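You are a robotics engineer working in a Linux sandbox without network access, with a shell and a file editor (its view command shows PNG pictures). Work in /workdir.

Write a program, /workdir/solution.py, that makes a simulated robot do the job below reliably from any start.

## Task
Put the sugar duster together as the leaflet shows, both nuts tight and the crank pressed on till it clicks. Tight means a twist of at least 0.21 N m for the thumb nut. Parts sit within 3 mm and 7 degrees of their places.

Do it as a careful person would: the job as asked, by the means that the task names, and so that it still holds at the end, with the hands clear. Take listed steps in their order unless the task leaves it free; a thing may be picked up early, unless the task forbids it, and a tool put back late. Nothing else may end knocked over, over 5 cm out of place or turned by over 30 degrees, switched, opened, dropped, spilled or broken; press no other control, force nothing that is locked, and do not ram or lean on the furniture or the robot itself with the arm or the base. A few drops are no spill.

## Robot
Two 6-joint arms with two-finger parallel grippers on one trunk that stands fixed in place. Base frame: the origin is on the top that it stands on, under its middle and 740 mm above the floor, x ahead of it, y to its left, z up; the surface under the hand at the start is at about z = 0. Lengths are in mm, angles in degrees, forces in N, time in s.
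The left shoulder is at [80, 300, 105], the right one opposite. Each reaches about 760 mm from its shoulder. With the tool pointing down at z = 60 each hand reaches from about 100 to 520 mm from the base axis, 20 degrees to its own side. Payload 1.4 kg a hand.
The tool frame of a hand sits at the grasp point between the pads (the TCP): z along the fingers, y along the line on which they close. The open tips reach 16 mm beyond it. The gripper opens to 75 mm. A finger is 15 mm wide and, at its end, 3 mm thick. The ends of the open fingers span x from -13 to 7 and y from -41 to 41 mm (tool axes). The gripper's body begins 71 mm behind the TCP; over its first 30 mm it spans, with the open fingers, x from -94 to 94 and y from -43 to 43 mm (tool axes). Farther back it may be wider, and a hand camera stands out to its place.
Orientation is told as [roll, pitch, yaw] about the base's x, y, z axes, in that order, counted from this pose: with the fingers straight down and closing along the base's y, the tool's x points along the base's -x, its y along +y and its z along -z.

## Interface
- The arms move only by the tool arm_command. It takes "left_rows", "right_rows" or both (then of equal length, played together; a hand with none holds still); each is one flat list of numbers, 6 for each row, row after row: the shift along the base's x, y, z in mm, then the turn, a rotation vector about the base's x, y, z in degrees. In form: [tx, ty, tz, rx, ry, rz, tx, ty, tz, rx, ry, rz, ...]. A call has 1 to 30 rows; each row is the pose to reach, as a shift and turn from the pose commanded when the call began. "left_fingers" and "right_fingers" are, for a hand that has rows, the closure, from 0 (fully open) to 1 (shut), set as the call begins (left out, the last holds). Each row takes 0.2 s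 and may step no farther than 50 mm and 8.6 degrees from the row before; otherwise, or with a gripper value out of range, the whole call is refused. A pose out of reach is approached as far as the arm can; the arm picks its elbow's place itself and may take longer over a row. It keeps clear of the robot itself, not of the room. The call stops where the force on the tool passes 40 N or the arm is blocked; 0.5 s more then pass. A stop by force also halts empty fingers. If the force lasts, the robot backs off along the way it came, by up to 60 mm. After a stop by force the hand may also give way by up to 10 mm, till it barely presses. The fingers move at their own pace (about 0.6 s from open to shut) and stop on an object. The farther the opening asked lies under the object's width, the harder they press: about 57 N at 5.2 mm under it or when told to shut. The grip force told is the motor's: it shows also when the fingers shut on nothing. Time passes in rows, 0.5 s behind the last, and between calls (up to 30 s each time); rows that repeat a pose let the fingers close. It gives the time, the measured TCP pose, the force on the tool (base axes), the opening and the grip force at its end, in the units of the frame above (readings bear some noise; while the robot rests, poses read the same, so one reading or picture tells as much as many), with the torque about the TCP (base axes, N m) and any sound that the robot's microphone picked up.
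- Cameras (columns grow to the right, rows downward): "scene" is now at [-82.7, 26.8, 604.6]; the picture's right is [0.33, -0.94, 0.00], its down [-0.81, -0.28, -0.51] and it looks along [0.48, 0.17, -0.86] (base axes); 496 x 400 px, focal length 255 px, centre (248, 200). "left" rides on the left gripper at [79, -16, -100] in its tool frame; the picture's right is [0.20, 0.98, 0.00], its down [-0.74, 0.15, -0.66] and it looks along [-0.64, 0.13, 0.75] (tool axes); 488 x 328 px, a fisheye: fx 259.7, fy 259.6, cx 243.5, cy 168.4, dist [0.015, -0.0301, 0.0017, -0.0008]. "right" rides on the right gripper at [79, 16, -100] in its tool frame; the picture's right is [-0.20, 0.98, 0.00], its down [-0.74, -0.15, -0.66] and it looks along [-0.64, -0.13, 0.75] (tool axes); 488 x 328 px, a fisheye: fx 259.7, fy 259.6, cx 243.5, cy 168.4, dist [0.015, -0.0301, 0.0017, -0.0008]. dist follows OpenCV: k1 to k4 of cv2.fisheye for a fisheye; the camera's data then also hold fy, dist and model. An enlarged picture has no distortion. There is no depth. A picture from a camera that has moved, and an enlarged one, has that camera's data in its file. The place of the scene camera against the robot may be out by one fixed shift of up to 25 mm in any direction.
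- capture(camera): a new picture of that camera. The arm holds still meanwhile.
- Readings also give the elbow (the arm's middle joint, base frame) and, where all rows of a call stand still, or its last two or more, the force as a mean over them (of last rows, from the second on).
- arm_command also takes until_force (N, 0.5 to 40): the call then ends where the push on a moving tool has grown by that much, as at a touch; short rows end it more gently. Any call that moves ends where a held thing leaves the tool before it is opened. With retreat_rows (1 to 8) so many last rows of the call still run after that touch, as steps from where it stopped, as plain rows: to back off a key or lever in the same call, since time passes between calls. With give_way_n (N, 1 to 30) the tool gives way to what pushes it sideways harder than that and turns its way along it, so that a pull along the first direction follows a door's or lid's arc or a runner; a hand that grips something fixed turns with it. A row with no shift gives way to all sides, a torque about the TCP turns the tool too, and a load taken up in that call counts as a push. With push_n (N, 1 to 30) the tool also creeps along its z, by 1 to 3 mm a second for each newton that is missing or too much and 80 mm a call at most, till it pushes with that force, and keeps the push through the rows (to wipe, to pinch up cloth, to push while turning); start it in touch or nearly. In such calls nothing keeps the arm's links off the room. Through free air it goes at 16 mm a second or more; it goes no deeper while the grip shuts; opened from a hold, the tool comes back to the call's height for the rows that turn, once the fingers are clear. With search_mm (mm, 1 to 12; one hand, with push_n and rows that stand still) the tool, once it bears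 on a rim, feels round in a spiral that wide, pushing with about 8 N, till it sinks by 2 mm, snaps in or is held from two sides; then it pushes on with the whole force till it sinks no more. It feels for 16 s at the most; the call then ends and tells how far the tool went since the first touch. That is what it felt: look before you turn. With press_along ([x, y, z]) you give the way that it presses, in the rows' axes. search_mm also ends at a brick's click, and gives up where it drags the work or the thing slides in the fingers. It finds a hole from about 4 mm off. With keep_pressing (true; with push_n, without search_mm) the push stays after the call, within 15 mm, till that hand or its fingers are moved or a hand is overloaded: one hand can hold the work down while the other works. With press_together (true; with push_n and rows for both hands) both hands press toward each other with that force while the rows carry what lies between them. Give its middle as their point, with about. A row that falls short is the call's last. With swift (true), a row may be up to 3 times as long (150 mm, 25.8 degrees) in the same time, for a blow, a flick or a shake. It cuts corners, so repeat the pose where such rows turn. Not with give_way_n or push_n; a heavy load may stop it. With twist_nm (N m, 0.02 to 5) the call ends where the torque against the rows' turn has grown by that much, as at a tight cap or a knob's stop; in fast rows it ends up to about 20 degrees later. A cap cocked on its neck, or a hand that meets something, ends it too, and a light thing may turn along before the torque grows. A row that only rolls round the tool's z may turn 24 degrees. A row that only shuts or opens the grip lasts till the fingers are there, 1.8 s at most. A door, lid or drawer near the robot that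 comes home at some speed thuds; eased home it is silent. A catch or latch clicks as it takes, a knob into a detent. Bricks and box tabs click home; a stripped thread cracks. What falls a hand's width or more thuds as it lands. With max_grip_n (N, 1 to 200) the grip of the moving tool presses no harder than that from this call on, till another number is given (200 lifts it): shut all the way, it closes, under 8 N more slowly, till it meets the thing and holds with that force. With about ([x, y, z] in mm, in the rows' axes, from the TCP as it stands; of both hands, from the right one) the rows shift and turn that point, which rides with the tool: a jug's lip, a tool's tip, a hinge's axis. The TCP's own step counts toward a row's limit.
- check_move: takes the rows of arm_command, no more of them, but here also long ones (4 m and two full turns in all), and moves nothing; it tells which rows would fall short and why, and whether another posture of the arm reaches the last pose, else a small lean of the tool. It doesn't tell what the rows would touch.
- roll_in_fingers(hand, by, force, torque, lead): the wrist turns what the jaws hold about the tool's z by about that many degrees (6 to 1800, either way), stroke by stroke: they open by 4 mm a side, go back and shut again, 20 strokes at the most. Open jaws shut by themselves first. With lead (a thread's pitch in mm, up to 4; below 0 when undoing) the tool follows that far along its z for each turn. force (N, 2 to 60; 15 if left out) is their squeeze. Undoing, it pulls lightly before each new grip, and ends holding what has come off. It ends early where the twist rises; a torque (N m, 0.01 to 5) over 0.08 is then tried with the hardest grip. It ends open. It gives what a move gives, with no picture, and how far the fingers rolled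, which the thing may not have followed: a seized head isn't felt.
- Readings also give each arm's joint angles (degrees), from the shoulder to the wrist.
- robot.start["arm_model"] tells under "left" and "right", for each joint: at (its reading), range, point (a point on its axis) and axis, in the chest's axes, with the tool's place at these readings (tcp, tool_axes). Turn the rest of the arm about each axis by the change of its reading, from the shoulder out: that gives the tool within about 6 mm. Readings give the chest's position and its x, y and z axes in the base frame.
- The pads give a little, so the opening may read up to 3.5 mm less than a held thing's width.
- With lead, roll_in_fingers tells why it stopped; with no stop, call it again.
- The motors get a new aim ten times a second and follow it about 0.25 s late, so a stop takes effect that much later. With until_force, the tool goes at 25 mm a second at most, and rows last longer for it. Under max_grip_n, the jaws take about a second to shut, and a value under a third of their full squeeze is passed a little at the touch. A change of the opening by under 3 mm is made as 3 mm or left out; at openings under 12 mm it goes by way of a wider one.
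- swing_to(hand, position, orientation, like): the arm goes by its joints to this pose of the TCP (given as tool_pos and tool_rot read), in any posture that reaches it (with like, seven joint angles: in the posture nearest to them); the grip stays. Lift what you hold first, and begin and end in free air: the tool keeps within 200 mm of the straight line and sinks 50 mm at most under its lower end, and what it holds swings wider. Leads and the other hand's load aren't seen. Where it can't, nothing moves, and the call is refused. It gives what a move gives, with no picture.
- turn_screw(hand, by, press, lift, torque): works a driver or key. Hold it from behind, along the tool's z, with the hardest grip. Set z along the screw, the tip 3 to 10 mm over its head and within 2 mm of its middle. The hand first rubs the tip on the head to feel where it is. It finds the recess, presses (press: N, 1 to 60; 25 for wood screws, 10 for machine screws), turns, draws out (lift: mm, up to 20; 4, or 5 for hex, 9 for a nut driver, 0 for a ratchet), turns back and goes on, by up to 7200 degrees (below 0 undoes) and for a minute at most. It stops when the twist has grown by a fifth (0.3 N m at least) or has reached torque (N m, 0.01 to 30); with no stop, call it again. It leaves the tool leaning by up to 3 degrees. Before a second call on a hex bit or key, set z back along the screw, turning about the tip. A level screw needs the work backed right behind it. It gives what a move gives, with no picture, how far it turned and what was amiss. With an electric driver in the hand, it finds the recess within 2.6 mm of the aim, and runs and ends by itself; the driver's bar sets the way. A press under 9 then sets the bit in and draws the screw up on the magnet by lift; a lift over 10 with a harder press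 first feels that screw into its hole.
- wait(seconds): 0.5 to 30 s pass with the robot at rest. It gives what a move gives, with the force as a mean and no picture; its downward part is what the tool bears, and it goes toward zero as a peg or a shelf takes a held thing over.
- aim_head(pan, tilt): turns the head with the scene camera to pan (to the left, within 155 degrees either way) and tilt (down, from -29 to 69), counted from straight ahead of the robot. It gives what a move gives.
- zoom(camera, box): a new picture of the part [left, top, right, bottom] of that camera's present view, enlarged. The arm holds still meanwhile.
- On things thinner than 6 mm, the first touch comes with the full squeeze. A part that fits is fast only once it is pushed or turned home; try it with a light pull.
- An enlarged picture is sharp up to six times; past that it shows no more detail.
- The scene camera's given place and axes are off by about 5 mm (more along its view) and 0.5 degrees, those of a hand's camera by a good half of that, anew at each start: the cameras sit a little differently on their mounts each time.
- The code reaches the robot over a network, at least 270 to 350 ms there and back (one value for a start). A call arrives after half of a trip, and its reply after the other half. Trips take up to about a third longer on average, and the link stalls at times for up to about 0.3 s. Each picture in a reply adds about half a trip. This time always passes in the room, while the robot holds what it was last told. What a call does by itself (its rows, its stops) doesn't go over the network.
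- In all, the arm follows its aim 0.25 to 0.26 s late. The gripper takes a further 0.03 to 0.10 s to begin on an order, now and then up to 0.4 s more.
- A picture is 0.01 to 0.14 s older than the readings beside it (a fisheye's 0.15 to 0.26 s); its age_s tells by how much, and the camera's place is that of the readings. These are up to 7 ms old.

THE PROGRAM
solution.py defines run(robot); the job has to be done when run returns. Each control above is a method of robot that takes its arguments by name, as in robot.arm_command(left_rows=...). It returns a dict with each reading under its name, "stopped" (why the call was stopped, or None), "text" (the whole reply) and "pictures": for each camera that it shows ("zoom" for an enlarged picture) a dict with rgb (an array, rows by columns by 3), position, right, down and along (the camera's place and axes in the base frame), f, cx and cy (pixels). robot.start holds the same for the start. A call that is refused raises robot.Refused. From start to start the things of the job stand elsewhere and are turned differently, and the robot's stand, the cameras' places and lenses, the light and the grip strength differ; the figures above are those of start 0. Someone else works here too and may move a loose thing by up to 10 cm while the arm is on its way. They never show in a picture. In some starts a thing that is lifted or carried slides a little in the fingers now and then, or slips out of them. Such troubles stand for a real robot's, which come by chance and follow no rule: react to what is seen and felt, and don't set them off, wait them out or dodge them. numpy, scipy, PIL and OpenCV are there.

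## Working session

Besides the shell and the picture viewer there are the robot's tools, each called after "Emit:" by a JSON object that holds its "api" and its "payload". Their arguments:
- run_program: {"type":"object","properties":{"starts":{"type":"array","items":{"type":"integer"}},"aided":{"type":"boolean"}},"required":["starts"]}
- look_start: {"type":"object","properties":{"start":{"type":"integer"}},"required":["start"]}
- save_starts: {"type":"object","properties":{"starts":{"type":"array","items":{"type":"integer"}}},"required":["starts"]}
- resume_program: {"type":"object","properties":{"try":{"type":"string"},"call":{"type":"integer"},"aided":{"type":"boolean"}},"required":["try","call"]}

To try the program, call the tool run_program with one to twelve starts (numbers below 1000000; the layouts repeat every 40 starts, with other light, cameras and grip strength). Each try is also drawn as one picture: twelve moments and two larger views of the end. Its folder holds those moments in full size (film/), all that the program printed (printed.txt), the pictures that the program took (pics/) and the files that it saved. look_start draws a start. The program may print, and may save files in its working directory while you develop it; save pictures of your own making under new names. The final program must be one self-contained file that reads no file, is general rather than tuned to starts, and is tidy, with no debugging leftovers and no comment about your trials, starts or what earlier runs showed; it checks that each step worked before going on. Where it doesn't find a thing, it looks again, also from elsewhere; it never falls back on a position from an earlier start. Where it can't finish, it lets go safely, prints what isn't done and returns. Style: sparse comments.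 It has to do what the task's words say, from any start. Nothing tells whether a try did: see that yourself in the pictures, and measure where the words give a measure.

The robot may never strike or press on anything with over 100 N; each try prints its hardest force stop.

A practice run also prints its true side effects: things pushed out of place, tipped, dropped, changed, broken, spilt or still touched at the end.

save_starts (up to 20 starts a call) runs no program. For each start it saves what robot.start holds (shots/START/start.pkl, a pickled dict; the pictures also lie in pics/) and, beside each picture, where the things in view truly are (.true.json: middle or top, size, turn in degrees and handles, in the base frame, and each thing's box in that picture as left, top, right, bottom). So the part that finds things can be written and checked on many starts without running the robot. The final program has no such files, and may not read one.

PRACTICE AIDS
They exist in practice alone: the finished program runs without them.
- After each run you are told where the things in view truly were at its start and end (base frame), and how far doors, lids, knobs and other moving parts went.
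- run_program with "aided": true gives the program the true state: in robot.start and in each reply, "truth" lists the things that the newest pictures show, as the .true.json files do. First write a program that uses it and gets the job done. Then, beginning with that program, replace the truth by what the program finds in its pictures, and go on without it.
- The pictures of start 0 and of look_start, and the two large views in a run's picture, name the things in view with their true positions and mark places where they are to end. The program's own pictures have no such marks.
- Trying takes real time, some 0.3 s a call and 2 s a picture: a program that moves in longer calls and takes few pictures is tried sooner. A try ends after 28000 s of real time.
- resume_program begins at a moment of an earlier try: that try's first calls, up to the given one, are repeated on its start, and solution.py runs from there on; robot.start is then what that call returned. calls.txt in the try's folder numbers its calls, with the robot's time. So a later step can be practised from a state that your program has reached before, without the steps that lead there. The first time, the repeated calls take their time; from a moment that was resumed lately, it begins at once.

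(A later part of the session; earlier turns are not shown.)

Emit:
{"api": "run_program", "payload": {"starts": [40,42,43,44,45,47,48,52,53,57,58,59], "aided": true}}

```text
start 40: the program ran to its end; ended at 507 s after 235 calls; force stops 0; side effects: none; picture: runs/042_start40/film.png
truly, at the start (base frame, mm): duster base middle [325.0, 182.0, 22.0], turned -82.0 degrees; catch pan middle [281.0, 547.0, 16.0], turned -149.0 degrees; wire grid middle [448.0, 550.0, 17.0], turned -90.0 degrees; hopper bridge middle [488.0, -110.0, 17.0], turned -90.0 degrees; square column middle [495.0, 445.0, 66.0], turned -90.0 degrees; spout collar middle [293.0, -40.0, 19.0], turned -40.0 degrees; hopper tube middle [85.0, -72.0, 26.0], turned -3.0 degrees; sieve cup middle [269.0, -206.0, 32.0], turned 77.0 degrees; stirring paddle middle [370.0, -36.0, 49.0], turned 116.0 degrees; hopper lid middle [346.0, -198.0, 12.0], turned -6.0 degrees; shaft bush middle [421.0, -219.0, 14.0], turned 152.0 degrees; thumb nut middle [339.0, 362.0, 11.0], turned -135.0 degrees; thumb nut middle [396.0, 409.0, 11.0], turned 28.0 degrees; crank handle middle [410.0, -109.0, 19.0], turned -90.0 degrees; hopper tray middle [370.0, -110.0, 7.0], turned -90.0 degrees; pan tray middle [370.0, 490.0, 12.0], turned -90.0 degrees
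truly, at the end (base frame, mm): duster base middle [325.0, 182.0, 22.0], turned -82.0 degrees; catch pan middle [325.0, 182.0, 35.0], turned 149.0 degrees; wire grid middle [325.0, 183.0, 40.0], turned -141.0 degrees; hopper bridge middle [488.0, -110.0, 17.0], turned -90.0 degrees; square column middle [311.0, 278.0, 76.0], turned -82.0 degrees; square column middle [339.0, 85.0, 76.0], turned -82.0 degrees; spout collar middle [293.0, -40.0, 19.0], turned -40.0 degrees; hopper tube middle [85.0, -72.0, 26.0], turned -3.0 degrees; sieve cup middle [269.0, -206.0, 32.0], turned 77.0 degrees; stirring paddle middle [370.0, -36.0, 49.0], turned 116.0 degrees; hopper lid middle [346.0, -198.0, 12.0], turned -6.0 degrees; shaft bush middle [421.0, -219.0, 14.0], turned 152.0 degrees; thumb nut middle [339.0, 362.0, 11.0], turned -135.0 degrees; thumb nut middle [396.0, 409.0, 11.0], turned 29.0 degrees; crank handle middle [410.0, -109.0, 19.0], turned -90.0 degrees
Trying again, as no hand can take the bridge to its place.
Trying again, as no hand can take the bridge to its place.
Trying again, as no hand can take the bridge to its place.
Trying again, as no hand can take the bridge to its place.
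Trying again, as no hand can take the bridge to its place.
bridge Trouble('no hand can take the bridge to its place')
cpu 97 mem 299

start 42: the program ran to its end; ended at 1760 s after 831 calls; force stops 0; side effects: none; picture: runs/042_start42/film.png
truly, at the start (base frame, mm): duster base middle [321.0, 183.0, 22.0], turned -102.0 degrees; catch pan middle [276.0, 547.0, 16.0], turned 33.0 degrees; wire grid middle [448.0, 550.0, 17.0], turned -90.0 degrees; hopper bridge middle [488.0, -110.0, 17.0], turned -90.0 degrees; square column middle [495.0, 445.0, 66.0], turned -90.0 degrees; spout collar middle [258.0, -25.0, 19.0], turned -90.0 degrees; hopper tube middle [241.0, -156.0, 30.0], turned 93.0 degrees; sieve cup middle [161.0, -74.0, 28.0], turned 77.0 degrees; stirring paddle middle [419.0, -53.0, 49.0], turned 19.0 degrees; hopper lid middle [335.0, -110.0, 12.0], turned -90.0 degrees; shaft bush middle [360.0, -181.0, 14.0], turned 28.0 degrees; thumb nut middle [327.0, 387.0, 11.0], turned -143.0 degrees; thumb nut middle [426.0, 409.0, 11.0], turned 29.0 degrees; crank handle middle [416.0, -184.0, 19.0], turned -54.0 degrees; hopper tray middle [370.0, -110.0, 7.0], turned -90.0 degrees; pan tray middle [370.0, 490.0, 12.0], turned -90.0 degrees
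truly, at the end (base frame, mm): duster base middle [321.0, 183.0, 22.0], turned -102.0 degrees; catch pan middle [321.0, 183.0, 35.0], turned -39.0 degrees; wire grid middle [321.0, 183.0, 40.0], turned -146.0 degrees; hopper bridge middle [321.0, 182.0, 124.0], turned -102.0 degrees; square column middle [342.0, 279.0, 76.0], turned -104.0 degrees; square column middle [301.0, 87.0, 76.0], turned -103.0 degrees; spout collar middle [320.0, 182.0, 128.0], turned -55.0 degrees; hopper tube middle [320.0, 182.0, 158.0], turned 126.0 degrees; sieve cup middle [321.0, 183.0, 165.0], turned 126.0 degrees; stirring paddle middle [321.0, 182.0, 186.0], turned 17.0 degrees; hopper lid middle [321.0, 183.0, 195.0], turned -58.0 degrees; shaft bush middle [320.0, 183.0, 203.0], turned 60.0 degrees; thumb nut middle [301.0, 87.0, 136.0], turned 151.0 degrees; thumb nut middle [342.0, 279.0, 136.0], turned -8.0 degrees; crank handle middle [317.0, 162.0, 235.0], turned -102.0 degrees
all done
cpu 125 mem 298

start 43: the program ran to its end; ended at 1752 s after 792 calls; force stops 0; side effects: none; picture: runs/042_start43/film.png
truly, at the start (base frame, mm): duster base middle [353.0, 97.0, 22.0], turned -89.0 degrees; bearing ring middle [170.0, 285.0, 5.0], turned 141.0 degrees; catch pan middle [300.0, 431.0, 16.0], turned -101.0 degrees; wire grid middle [453.0, 451.0, 17.0], turned -89.0 degrees; hopper bridge middle [488.0, -210.0, 17.0], turned -90.0 degrees; square column middle [501.0, 346.0, 66.0], turned -89.0 degrees; square column middle [502.0, 291.0, 66.0], turned -89.0 degrees; spout collar middle [304.0, -379.0, 15.0], turned 44.0 degrees; hopper tube middle [177.0, -322.0, 26.0], turned -166.0 degrees; sieve cup middle [103.0, -130.0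, 28.0], turned 90.0 degrees; stirring paddle middle [352.0, -97.0, 49.0], turned -84.0 degrees; hopper lid middle [333.0, -198.0, 12.0], turned 81.0 degrees; shaft bush middle [425.0, -279.0, 14.0], turned -70.0 degrees; thumb nut middle [332.0, 320.0, 11.0], turned -89.0 degrees; thumb nut middle [445.0, 362.0, 11.0], turned -179.0 degrees; crank handle middle [407.0, -156.0, 19.0], turned -71.0 degrees
truly, at the end (base frame, mm): duster base middle [353.0, 97.0, 22.0], turned -89.0 degrees; catch pan middle [353.0, 97.0, 35.0], turned -176.0 degrees; wire grid middle [354.0, 98.0, 40.0], turned -150.0 degrees; hopper bridge middle [353.0, 97.0, 124.0], turned -89.0 degrees; square column middle [352.0, 196.0, 76.0], turned -91.0 degrees; square column middle [354.0, -1.0, 76.0], turned 179.0 degrees; spout collar middle [353.0, 97.0, 128.0], turned 118.0 degrees; hopper tube middle [352.0, 98.0, 158.0], turned -16.0 degrees; sieve cup middle [353.0, 98.0, 165.0], turned 164.0 degrees; stirring paddle middle [354.0, 99.0, 186.0], turned -90.0 degrees; hopper lid middle [354.0, 98.0, 195.0], turned 95.0 degrees; shaft bush middle [354.0, 99.0, 203.0], turned -6.0 degrees; thumb nut middle [354.0, -1.0, 136.0], turned -140.0 degrees; thumb nut middle [352.0, 196.0, 136.0], turned 139.0 degrees; crank handle middle [355.0, 78.0, 235.0], turned -89.0 degrees
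all done
cpu 121 mem 248

start 44: the program ran to its end; ended at 1563 s after 618 calls; force stops 0; side effects: none; picture: runs/042_start44/film.png
truly, at the start (base frame, mm): duster base middle [373.0, -40.0, 22.0], turned 175.0 degrees; bearing ring middle [138.0, 154.0, 5.0], turned 18.0 degrees; catch pan middle [292.0, 350.0, 16.0], turned -90.0 degrees; wire grid middle [448.0, 350.0, 17.0], turned -90.0 degrees; hopper bridge middle [488.0, -310.0, 17.0], turned -90.0 degrees; square column middle [495.0, 245.0, 66.0], turned -90.0 degrees; square column middle [495.0, 190.0, 66.0], turned -90.0 degrees; spout collar middle [258.0, -225.0, 19.0], turned -90.0 degrees; hopper tube middle [136.0, -415.0, 26.0], turned 136.0 degrees; sieve cup middle [146.0, -227.0, 28.0], turned -177.0 degrees; stirring paddle middle [333.0, -207.0, 49.0], turned 31.0 degrees; hopper lid middle [317.0, -399.0, 12.0], turned -100.0 degrees; shaft bush middle [321.0, -460.0, 10.0], turned 85.0 degrees; thumb nut middle [349.0, 194.0, 11.0], turned -113.0 degrees; thumb nut middle [411.0, 230.0, 11.0], turned -41.0 degrees; crank handle middle [405.0, -409.0, 19.0], turned -44.0 degrees
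truly, at the end (base frame, mm): duster base middle [373.0, -40.0, 22.0], turned 175.0 degrees; catch pan middle [373.0, -40.0, 35.0], turned -154.0 degrees; wire grid middle [373.0, -40.0, 40.0], turned -154.0 degrees; hopper bridge middle [488.0, -310.0, 17.0], turned -90.0 degrees; square column middle [471.0, -48.0, 76.0], turned -95.0 degrees; square column middle [492.0, -1.0, 22.0], turned -94.0 degrees; spout collar middle [258.0, -225.0, 19.0], turned -90.0 degrees; hopper tube middle [136.0, -415.0, 26.0], turned 136.0 degrees; sieve cup middle [146.0, -227.0, 28.0], turned -177.0 degrees; stirring paddle middle [333.0, -207.0, 49.0], turned 31.0 degrees; hopper lid middle [317.0, -399.0, 12.0], turned -100.0 degrees; shaft bush middle [321.0, -460.0, 10.0], turned 85.0 degrees; thumb nut middle [347.0, 171.0, 11.0], turned -119.0 degrees; thumb nut middle [413.0, 201.0, 11.0], turned -46.0 degrees; crank handle middle [405.0, -409.0, 19.0], turned -44.0 degrees
Trying again, as the column has slipped.
Trying again, as the column has slipped.
Trying again, as the column was not found.
Trying again, as the column was not found.
Trying again, as the column was not found.
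Trying again, as the column was not found.
Trying again, as the column was not found.
column Trouble('the column is not where it was seen')
cpu 304 mem 475

start 45: the program ran to its end; ended at 1683 s after 660 calls; force stops 0; side effects: none; picture: runs/042_start45/film.png
truly, at the start (base frame, mm): duster base middle [374.0, -134.0, 22.0], turned -51.0 degrees; bearing ring middle [94.0, -71.0, 5.0], turned -149.0 degrees; catch pan middle [100.0, 100.0, 16.0], turned -45.0 degrees; wire grid middle [211.0, 211.0, 17.0], turned -45.0 degrees; hopper bridge middle [706.0, -228.0, 17.0], turned -45.0 degrees; square column middle [318.0, 170.0, 66.0], turned -45.0 degrees; square column middle [357.0, 131.0, 66.0], turned -45.0 degrees; hopper tube middle [642.0, -518.0, 26.0], turned 122.0 degrees; sieve cup middle [437.0, -438.0, 28.0], turned 134.0 degrees; stirring paddle middle [695.0, -366.0, 49.0], turned -53.0 degrees; hopper lid middle [598.0, -336.0, 12.0], turned -45.0 degrees; shaft bush middle [505.0, -279.0, 14.0], turned 136.0 degrees; thumb nut middle [216.0, 32.0, 11.0], turned -45.0 degrees; thumb nut middle [252.0, 60.0, 11.0], turned 91.0 degrees; crank handle middle [545.0, -257.0, 19.0], turned 127.0 degrees; napkin middle [553.0, 94.0, 21.0], its own corners [[658.0, 141.0, 1.0], [551.0, 179.0, 1.0], [520.0, 170.0, 1.0], [519.0, -53.0, 1.0]], 25% lying open
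truly, at the end (base frame, mm): duster base middle [374.0, -134.0, 22.0], turned -51.0 degrees; catch pan middle [374.0, -135.0, 35.0], turned -37.0 degrees; wire grid middle [374.0, -135.0, 40.0], turned -96.0 degrees; hopper bridge middle [374.0, -134.0, 124.0], turned -50.0 degrees; square column middle [312.0, -59.0, 76.0], turned -51.0 degrees; square column middle [436.0, -210.0, 76.0], turned -52.0 degrees; spout collar middle [374.0, -135.0, 128.0], turned 177.0 degrees; hopper tube middle [373.0, -135.0, 158.0], turned 162.0 degrees; sieve cup middle [374.0, -136.0, 165.0], turned 174.0 degrees; stirring paddle middle [695.0, -366.0, 49.0], turned -53.0 degrees; hopper lid middle [598.0, -336.0, 12.0], turned -45.0 degrees; shaft bush middle [505.0, -279.0, 14.0], turned 136.0 degrees; thumb nut middle [436.0, -210.0, 136.0], turned -102.0 degrees; thumb nut middle [313.0, -59.0, 136.0], turned 89.0 degrees; crank handle middle [545.0, -257.0, 19.0], turned 127.0 degrees; counter stand leaflet middle [536.0, 126.0, 1013.0], turned -45.0 degrees
Trying again, as the sieve cup is not where it was seen.
Trying again, as no hand can take the paddle to its place.
Trying again, as no hand can take the paddle to its place.
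Trying again, as no hand can take the paddle to its place.
Trying again, as no hand can take the paddle to its place.
Trying again, as no hand can take the paddle to its place.
paddle Trouble('no hand can take the paddle to its place')
cpu 301 mem 404

start 47: the program ran to its end; ended at 1560 s after 760 calls; force stops 0; side effects: none; picture: runs/042_start47/film.png
truly, at the start (base frame, mm): duster base middle [390.0, 173.0, 22.0], turned 178.0 degrees; bearing ring middle [300.0, 391.0, 9.0], turned 132.0 degrees; catch pan middle [283.0, 529.0, 16.0], turned -86.0 degrees; wire grid middle [439.0, 539.0, 17.0], turned -86.0 degrees; hopper bridge middle [488.0, -110.0, 17.0], turned -90.0 degrees; square column middle [492.0, 437.0, 66.0], turned -86.0 degrees; square column middle [495.0, 382.0, 66.0], turned -86.0 degrees; spout collar middle [236.0, -52.0, 19.0], turned -3.0 degrees; hopper tube middle [114.0, -92.0, 26.0], turned 178.0 degrees; sieve cup middle [132.0, -176.0, 28.0], turned -23.0 degrees; stirring paddle middle [335.0, -25.0, 49.0], turned -90.0 degrees; hopper lid middle [335.0, -110.0, 12.0], turned -90.0 degrees; shaft bush middle [295.0, 14.0, 14.0], turned -83.0 degrees; thumb nut middle [361.0, 353.0, 11.0], turned -63.0 degrees; thumb nut middle [402.0, 441.0, 11.0], turned -70.0 degrees; crank handle middle [395.0, -108.0, 19.0], turned 72.0 degrees
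truly, at the end (base frame, mm): duster base middle [350.0, 173.0, 22.0], turned 178.0 degrees; bearing ring middle [350.0, 173.0, 19.0], turned 86.0 degrees; catch pan middle [350.0, 173.0, 35.0], turned -163.0 degrees; wire grid middle [350.0, 173.0, 40.0], turned -148.0 degrees; hopper bridge middle [350.0, 173.0, 124.0], turned -1.0 degrees; square column middle [252.0, 176.0, 76.0], turned -94.0 degrees; square column middle [448.0, 171.0, 76.0], turned -92.0 degrees; spout collar middle [349.0, 173.0, 128.0], turned 26.0 degrees; hopper tube middle [349.0, 174.0, 158.0], turned -108.0 degrees; sieve cup middle [349.0, 174.0, 165.0], turned 80.0 degrees; stirring paddle middle [349.0, 174.0, 186.0], turned -62.0 degrees; hopper lid middle [349.0, 173.0, 195.0], turned -61.0 degrees; shaft bush middle [349.0, 173.0, 203.0], turned -67.0 degrees; thumb nut middle [448.0, 171.0, 136.0], turned -175.0 degrees; thumb nut middle [252.0, 176.0, 136.0], turned -125.0 degrees; crank handle middle [328.0, 174.0, 235.0], turned 179.0 degrees
all done
cpu 114 mem 251

start 48: the program ran to its end; ended at 1997 s after 902 calls; force stops 0; side effects: none; picture: runs/042_start48/film.png
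truly, at the start (base frame, mm): duster base middle [344.0, 93.0, 22.0], turned -92.0 degrees; catch pan middle [292.0, 450.0, 16.0], turned -90.0 degrees; wire grid middle [448.0, 450.0, 17.0], turned -90.0 degrees; hopper bridge middle [488.0, -210.0, 17.0], turned -90.0 degrees; square column middle [495.0, 345.0, 66.0], turned -90.0 degrees; square column middle [495.0, 290.0, 66.0], turned -90.0 degrees; spout collar middle [124.0, -141.0, 15.0], turned 42.0 degrees; hopper tube middle [258.0, -210.0, 30.0], turned -90.0 degrees; sieve cup middle [258.0, -295.0, 32.0], turned -90.0 degrees; stirring paddle middle [235.0, -110.0, 49.0], turned -45.0 degrees; hopper lid middle [335.0, -210.0, 12.0], turned -90.0 degrees; shaft bush middle [390.0, -246.0, 14.0], turned 0.0 degrees; thumb nut middle [330.0, 286.0, 11.0], turned 127.0 degrees; thumb nut middle [338.0, 343.0, 11.0], turned 9.0 degrees; crank handle middle [300.0, -110.0, 19.0], turned 104.0 degrees; hopper tray middle [370.0, -210.0, 7.0], turned -90.0 degrees
truly, at the end (base frame, mm): duster base middle [344.0, 93.0, 22.0], turned -92.0 degrees; catch pan middle [344.0, 93.0, 35.0], turned -152.0 degrees; wire grid middle [343.0, 93.0, 40.0], turned -137.0 degrees; hopper bridge middle [344.0, 92.0, 124.0], turned -92.0 degrees; square column middle [348.0, 191.0, 76.0], turned -94.0 degrees; square column middle [340.0, -5.0, 76.0], turned 176.0 degrees; spout collar middle [344.0, 93.0, 128.0], turned 116.0 degrees; hopper tube middle [344.0, 93.0, 158.0], turned -47.0 degrees; sieve cup middle [345.0, 94.0, 165.0], turned -46.0 degrees; stirring paddle middle [344.0, 95.0, 186.0], turned -33.0 degrees; hopper lid middle [345.0, 94.0, 195.0], turned -60.0 degrees; shaft bush middle [344.0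, 95.0, 203.0], turned 42.0 degrees; thumb nut middle [340.0, -5.0, 136.0], turned 70.0 degrees; thumb nut middle [348.0, 191.0, 136.0], turned -48.0 degrees; crank handle middle [345.0, 116.0, 235.0], turned 88.0 degrees
all done
cpu 128 mem 298

start 52: the program ran to its end; ended at 1979 s after 909 calls; force stops 0; side effects: none; picture: runs/042_start52/film.png
truly, at the start (base frame, mm): duster base middle [395.0, -209.0, 22.0], turned 156.0 degrees; bearing ring middle [263.0, 39.0, 9.0], turned -16.0 degrees; catch pan middle [267.0, 173.0, 16.0], turned 156.0 degrees; wire grid middle [423.0, 155.0, 17.0], turned -91.0 degrees; hopper bridge middle [488.0, -510.0, 17.0], turned -90.0 degrees; square column middle [468.0, 49.0, 66.0], turned -91.0 degrees; square column middle [467.0, -6.0, 66.0], turned -91.0 degrees; spout collar middle [150.0, -429.0, 15.0], turned 152.0 degrees; hopper tube middle [76.0, -552.0, 26.0], turned -20.0 degrees; sieve cup middle [257.0, -547.0, 32.0], turned 4.0 degrees; stirring paddle middle [367.0, -398.0, 49.0], turned 73.0 degrees; hopper lid middle [335.0, -510.0, 12.0], turned -90.0 degrees; shaft bush middle [430.0, -614.0, 14.0], turned -82.0 degrees; thumb nut middle [349.0, -15.0, 11.0], turned -57.0 degrees; thumb nut middle [344.0, 53.0, 11.0], turned 99.0 degrees; crank handle middle [410.0, -509.0, 19.0], turned -90.0 degrees
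truly, at the end (base frame, mm): duster base middle [315.0, -187.0, 22.0], turned 157.0 degrees; catch pan middle [315.0, -187.0, 35.0], turned 118.0 degrees; wire grid middle [316.0, -186.0, 40.0], turned -96.0 degrees; hopper bridge middle [316.0, -188.0, 124.0], turned -22.0 degrees; square column middle [225.0, -149.0, 76.0], turned -115.0 degrees; square column middle [406.0, -225.0, 76.0], turned -114.0 degrees; spout collar middle [316.0, -188.0, 128.0], turned 175.0 degrees; hopper tube middle [316.0, -188.0, 158.0], turned 94.0 degrees; sieve cup middle [316.0, -187.0, 165.0], turned 73.0 degrees; stirring paddle middle [316.0, -187.0, 186.0], turned 157.0 degrees; hopper lid middle [316.0, -188.0, 195.0], turned -35.0 degrees; shaft bush middle [317.0, -187.0, 203.0], turned -14.0 degrees; thumb nut middle [406.0, -225.0, 136.0], turned -121.0 degrees; thumb nut middle [225.0, -149.0, 136.0], turned 80.0 degrees; crank handle middle [336.0, -195.0, 235.0], turned -23.0 degrees
Trying again, as there is no clear way for the arm.
Trying again, as the bridge is not where it was seen.
Trying again, as the bridge is not where it was seen.
all done
cpu 143 mem 317

start 53: the program ran to its end; ended at 1763 s after 790 calls; force stops 0; side effects: none; picture: runs/042_start53/film.png
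truly, at the start (base frame, mm): duster base middle [286.0, 144.0, 22.0], turned -93.0 degrees; bearing ring middle [118.0, 425.0, 5.0], turned -96.0 degrees; catch pan middle [246.0, 500.0, 16.0], turned -86.0 degrees; wire grid middle [402.0, 510.0, 17.0], turned -86.0 degrees; hopper bridge middle [438.0, -160.0, 17.0], turned -90.0 degrees; square column middle [456.0, 408.0, 66.0], turned -86.0 degrees; square column middle [459.0, 353.0, 66.0], turned -86.0 degrees; spout collar middle [29.0, -111.0, 15.0], turned -76.0 degrees; hopper tube middle [121.0, -129.0, 26.0], turned 172.0 degrees; sieve cup middle [223.0, -320.0, 28.0], turned -38.0 degrees; stirring paddle middle [318.0, -47.0, 49.0], turned -29.0 degrees; hopper lid middle [285.0, -160.0, 12.0], turned -90.0 degrees; shaft bush middle [319.0, -235.0, 14.0], turned 24.0 degrees; thumb nut middle [320.0, 387.0, 11.0], turned -152.0 degrees; thumb nut middle [388.0, 402.0, 11.0], turned 103.0 degrees; crank handle middle [371.0, -171.0, 19.0], turned 115.0 degrees
truly, at the end (base frame, mm): duster base middle [286.0, 144.0, 22.0], turned -93.0 degrees; bearing ring middle [286.0, 144.0, 19.0], turned 142.0 degrees; catch pan middle [286.0, 144.0, 35.0], turned -164.0 degrees; wire grid middle [286.0, 144.0, 40.0], turned -149.0 degrees; hopper bridge middle [286.0, 143.0, 124.0], turned -92.0 degrees; square column middle [291.0, 242.0, 76.0], turned -94.0 degrees; square column middle [282.0, 46.0, 76.0], turned -93.0 degrees; spout collar middle [286.0, 144.0, 128.0], turned 162.0 degrees; hopper tube middle [285.0, 144.0, 158.0], turned -146.0 degrees; sieve cup middle [285.0, 144.0, 165.0], turned 95.0 degrees; stirring paddle middle [285.0, 145.0, 186.0], turned -34.0 degrees; hopper lid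 middle [285.0, 145.0, 195.0], turned -63.0 degrees; shaft bush middle [285.0, 145.0, 203.0], turned 49.0 degrees; thumb nut middle [282.0, 46.0, 136.0], turned 134.0 degrees; thumb nut middle [291.0, 242.0, 136.0], turned 77.0 degrees; crank handle middle [286.0, 166.0, 235.0], turned 86.0 degrees
all done
cpu 132 mem 283

start 57: the program ran to its end; ended at 1641 s after 785 calls; force stops 0; side effects: none; picture: runs/042_start57/film.png
truly, at the start (base frame, mm): duster base middle [362.0, -180.0, 22.0], turned -174.0 degrees; bearing ring middle [265.0, 13.0, 9.0], turned 41.0 degrees; catch pan middle [298.0, 163.0, 16.0], turned -94.0 degrees; wire grid middle [442.0, 137.0, 17.0], turned 177.0 degrees; hopper bridge middle [488.0, -510.0, 17.0], turned -90.0 degrees; square column middle [494.0, 46.0, 66.0], turned -94.0 degrees; square column middle [491.0, -9.0, 66.0], turned -94.0 degrees; spout collar middle [124.0, -426.0, 15.0], turned -18.0 degrees; hopper tube middle [142.0, -526.0, 26.0], turned -180.0 degrees; sieve cup middle [52.0, -571.0, 28.0], turned -158.0 degrees; stirring paddle middle [351.0, -589.0, 49.0], turned -85.0 degrees; hopper lid middle [335.0, -510.0, 12.0], turned -90.0 degrees; shaft bush middle [359.0, -657.0, 10.0], turned -108.0 degrees; thumb nut middle [439.0, 34.0, 11.0], turned 14.0 degrees; thumb nut middle [370.0, 23.0, 11.0], turned 166.0 degrees; crank handle middle [410.0, -509.0, 19.0], turned -90.0 degrees
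truly, at the end (base frame, mm): duster base middle [362.0, -180.0, 22.0], turned -174.0 degrees; bearing ring middle [362.0, -180.0, 19.0], turned 3.0 degrees; catch pan middle [362.0, -180.0, 35.0], turned -131.0 degrees; wire grid middle [362.0, -179.0, 40.0], turned 154.0 degrees; hopper bridge middle [361.0, -179.0, 124.0], turned 6.0 degrees; square column middle [459.0, -169.0, 76.0], turned -86.0 degrees; square column middle [264.0, -190.0, 76.0], turned -176.0 degrees; spout collar middle [362.0, -179.0, 128.0], turned -101.0 degrees; hopper tube middle [362.0, -180.0, 158.0], turned -97.0 degrees; sieve cup middle [363.0, -180.0, 165.0], turned -46.0 degrees; hopper lid middle [363.0, -180.0, 195.0], turned -38.0 degrees; shaft bush middle [363.0, -180.0, 203.0], turned 5.0 degrees; thumb nut middle [459.0, -169.0, 136.0], turned -20.0 degrees; thumb nut middle [264.0, -190.0, 136.0], turned 149.0 degrees; crank handle middle [383.0, -178.0, 235.0], turned 7.0 degrees
all done
cpu 122 mem 318

start 58: the program ran to its end; ended at 2613 s after 1176 calls; force stops 0; side effects: none; picture: runs/042_start58/film.png
truly, at the start (base frame, mm): duster base middle [373.0, 187.0, 22.0], turned -148.0 degrees; bearing ring middle [123.0, 414.0, 5.0], turned -168.0 degrees; catch pan middle [292.0, 550.0, 16.0], turned -90.0 degrees; wire grid middle [448.0, 550.0, 17.0], turned -90.0 degrees; hopper bridge middle [488.0, -110.0, 17.0], turned -90.0 degrees; square column middle [495.0, 445.0, 66.0], turned -90.0 degrees; square column middle [495.0, 390.0, 66.0], turned -90.0 degrees; spout collar middle [258.0, -25.0, 19.0], turned -90.0 degrees; hopper tube middle [258.0, -110.0, 30.0], turned -90.0 degrees; sieve cup middle [127.0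, -98.0, 28.0], turned 174.0 degrees; stirring paddle middle [400.0, -39.0, 49.0], turned -77.0 degrees; hopper lid middle [335.0, -110.0, 12.0], turned -90.0 degrees; shaft bush middle [324.0, -230.0, 14.0], turned 179.0 degrees; thumb nut middle [342.0, 400.0, 11.0], turned -169.0 degrees; thumb nut middle [343.0, 449.0, 11.0], turned -89.0 degrees; crank handle middle [323.0, -20.0, 19.0], turned -66.0 degrees
truly, at the end (base frame, mm): duster base middle [373.0, 187.0, 22.0], turned -148.0 degrees; bearing ring middle [373.0, 187.0, 19.0], turned 89.0 degrees; catch pan middle [373.0, 187.0, 35.0], turned -148.0 degrees; wire grid middle [373.0, 188.0, 40.0], turned -133.0 degrees; hopper bridge middle [373.0, 187.0, 124.0], turned 33.0 degrees; square column middle [456.0, 239.0, 76.0], turned -59.0 degrees; square column middle [290.0, 135.0, 76.0], turned -149.0 degrees; spout collar middle [373.0, 186.0, 128.0], turned -42.0 degrees; hopper tube middle [379.0, 181.0, 161.0], turned -115.0 degrees; sieve cup middle [158.0, -62.0, 28.0], turned -124.0 degrees; stirring paddle middle [400.0, -39.0, 49.0], turned -77.0 degrees; hopper lid middle [335.0, -110.0, 12.0], turned -90.0 degrees; shaft bush middle [324.0, -230.0, 14.0], turned 179.0 degrees; thumb nut middle [290.0, 135.0, 136.0], turned 96.0 degrees; thumb nut middle [456.0, 239.0, 136.0], turned -134.0 degrees; crank handle middle [323.0, -20.0, 19.0], turned -66.0 degrees
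Trying again, as the sieve cup has slipped.
Trying again, as the sieve cup does not go in.
Trying again, as the left arm stopped: out of reach.
Trying again, as the sieve cup is not where it was seen.
Trying again, as the left arm stopped: out of reach.
sieve cup Trouble('the left arm stopped: out of reach')
cpu 149 mem 351

start 59: the program ran to its end; ended at 1868 s after 778 calls; force stops 0; side effects: none; picture: runs/042_start59/film.png
truly, at the start (base frame, mm): duster base middle [349.0, 85.0, 22.0], turned -86.0 degrees; catch pan middle [299.0, 442.0, 16.0], turned -88.0 degrees; wire grid middle [455.0, 447.0, 17.0], turned -88.0 degrees; hopper bridge middle [488.0, -210.0, 17.0], turned -90.0 degrees; square column middle [505.0, 343.0, 66.0], turned -88.0 degrees; square column middle [507.0, 288.0, 66.0], turned -88.0 degrees; spout collar middle [258.0, -125.0, 19.0], turned -90.0 degrees; hopper tube middle [138.0, -184.0, 26.0], turned 153.0 degrees; sieve cup middle [242.0, -211.0, 32.0], turned -14.0 degrees; stirring paddle middle [335.0, -125.0, 49.0], turned -90.0 degrees; hopper lid middle [316.0, -226.0, 12.0], turned 84.0 degrees; shaft bush middle [406.0, -258.0, 14.0], turned 76.0 degrees; thumb nut middle [460.0, 332.0, 11.0], turned -16.0 degrees; thumb nut middle [389.0, 315.0, 11.0], turned 56.0 degrees; crank handle middle [397.0, -169.0, 19.0], turned -66.0 degrees; pan tray middle [379.0, 384.0, 12.0], turned -88.0 degrees
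truly, at the end (base frame, mm): duster base middle [349.0, 85.0, 22.0], turned -86.0 degrees; catch pan middle [349.0, 86.0, 35.0], turned -154.0 degrees; wire grid middle [350.0, 86.0, 40.0], turned -143.0 degrees; hopper bridge middle [349.0, 85.0, 124.0], turned -86.0 degrees; square column middle [342.0, 183.0, 76.0], turned -87.0 degrees; square column middle [356.0, -12.0, 76.0], turned -176.0 degrees; spout collar middle [310.0, 1.0, 29.0], turned -64.0 degrees; hopper tube middle [138.0, -184.0, 26.0], turned 153.0 degrees; sieve cup middle [242.0, -211.0, 32.0], turned -14.0 degrees; stirring paddle middle [335.0, -125.0, 49.0], turned -90.0 degrees; hopper lid middle [316.0, -226.0, 12.0], turned 84.0 degrees; shaft bush middle [406.0, -258.0, 14.0], turned 76.0 degrees; thumb nut middle [342.0, 182.0, 136.0], turned -39.0 degrees; thumb nut middle [356.0, -12.0, 136.0], turned 7.0 degrees; crank handle middle [397.0, -169.0, 19.0], turned -66.0 degrees
Trying again, as the left arm stopped: stopped in row 11 (left hand): the held thing left the tool; the commanded pose is now the measured one.
Trying again, as the spout collar was not found.
Trying again, as the spout collar was not found.
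Trying again, as the spout collar was not found.
Trying again, as the spout collar was not found.
spout collar Trouble('the spout collar was not found')
cpu 157 mem 407
```

```bash
cd /workdir; wc -l src/*.py
```

```text
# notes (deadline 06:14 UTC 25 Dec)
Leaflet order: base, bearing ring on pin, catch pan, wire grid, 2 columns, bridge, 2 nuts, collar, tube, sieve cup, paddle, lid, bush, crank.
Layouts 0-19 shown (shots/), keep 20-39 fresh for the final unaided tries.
Base: plate 124.7x74.65 half, top edge z13.4 (14), sockets at +-98, outer half 13.85, inner 8.3, top 44; pin r4.
dev/v0.py = edge fitter, dev/geo.py = geometry fit. Starts of one run_program call run in parallel (2 cores).
   82 src/a_math.py
  126 src/b_shape.py
  159 src/c_vision.py
  181 src/d_parts.py
  245 src/e_arm.py
   58 src/e_find.py
   57 src/f_calib.py
  111 src/g_plan.py
  265 src/h_bench.py
  240 src/i_hands.py
  489 src/j_job.py
 2013 total
```

```bash
cd /workdir; cat dev/lg.sh; for s in 40 45; do echo == $s; cat runs/042_start$s/printed.txt | cut -c1-220 | tail -60; done
```

```text
#!/bin/bash
# lg.sh RUN [from-pattern] : short log
f=/workdir/runs/$1/log.txt
grep -v "nudge\|  spot\|  base \|  tray\|  load\|^found\|  assembly\|TEXT stops so far: [0-9]*, the hardest at [0-9]* N$\|^CHECK" $f | cut -c1-${W:-150} | awk -v p="${2:-.}" '$0~p{on=1} on'
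== 40
Trying again, as no hand can take the bridge to its place.
Trying again, as no hand can take the bridge to its place.
Trying again, as no hand can take the bridge to its place.
Trying again, as no hand can take the bridge to its place.
Trying again, as no hand can take the bridge to its place.
bridge Trouble('no hand can take the bridge to its place')
cpu 97 mem 299
== 45
Trying again, as the sieve cup is not where it was seen.
Trying again, as no hand can take the paddle to its place.
Trying again, as no hand can take the paddle to its place.
Trying again, as no hand can take the paddle to its place.
Trying again, as no hand can take the paddle to its place.
Trying again, as no hand can take the paddle to its place.
paddle Trouble('no hand can take the paddle to its place')
cpu 301 mem 404
```

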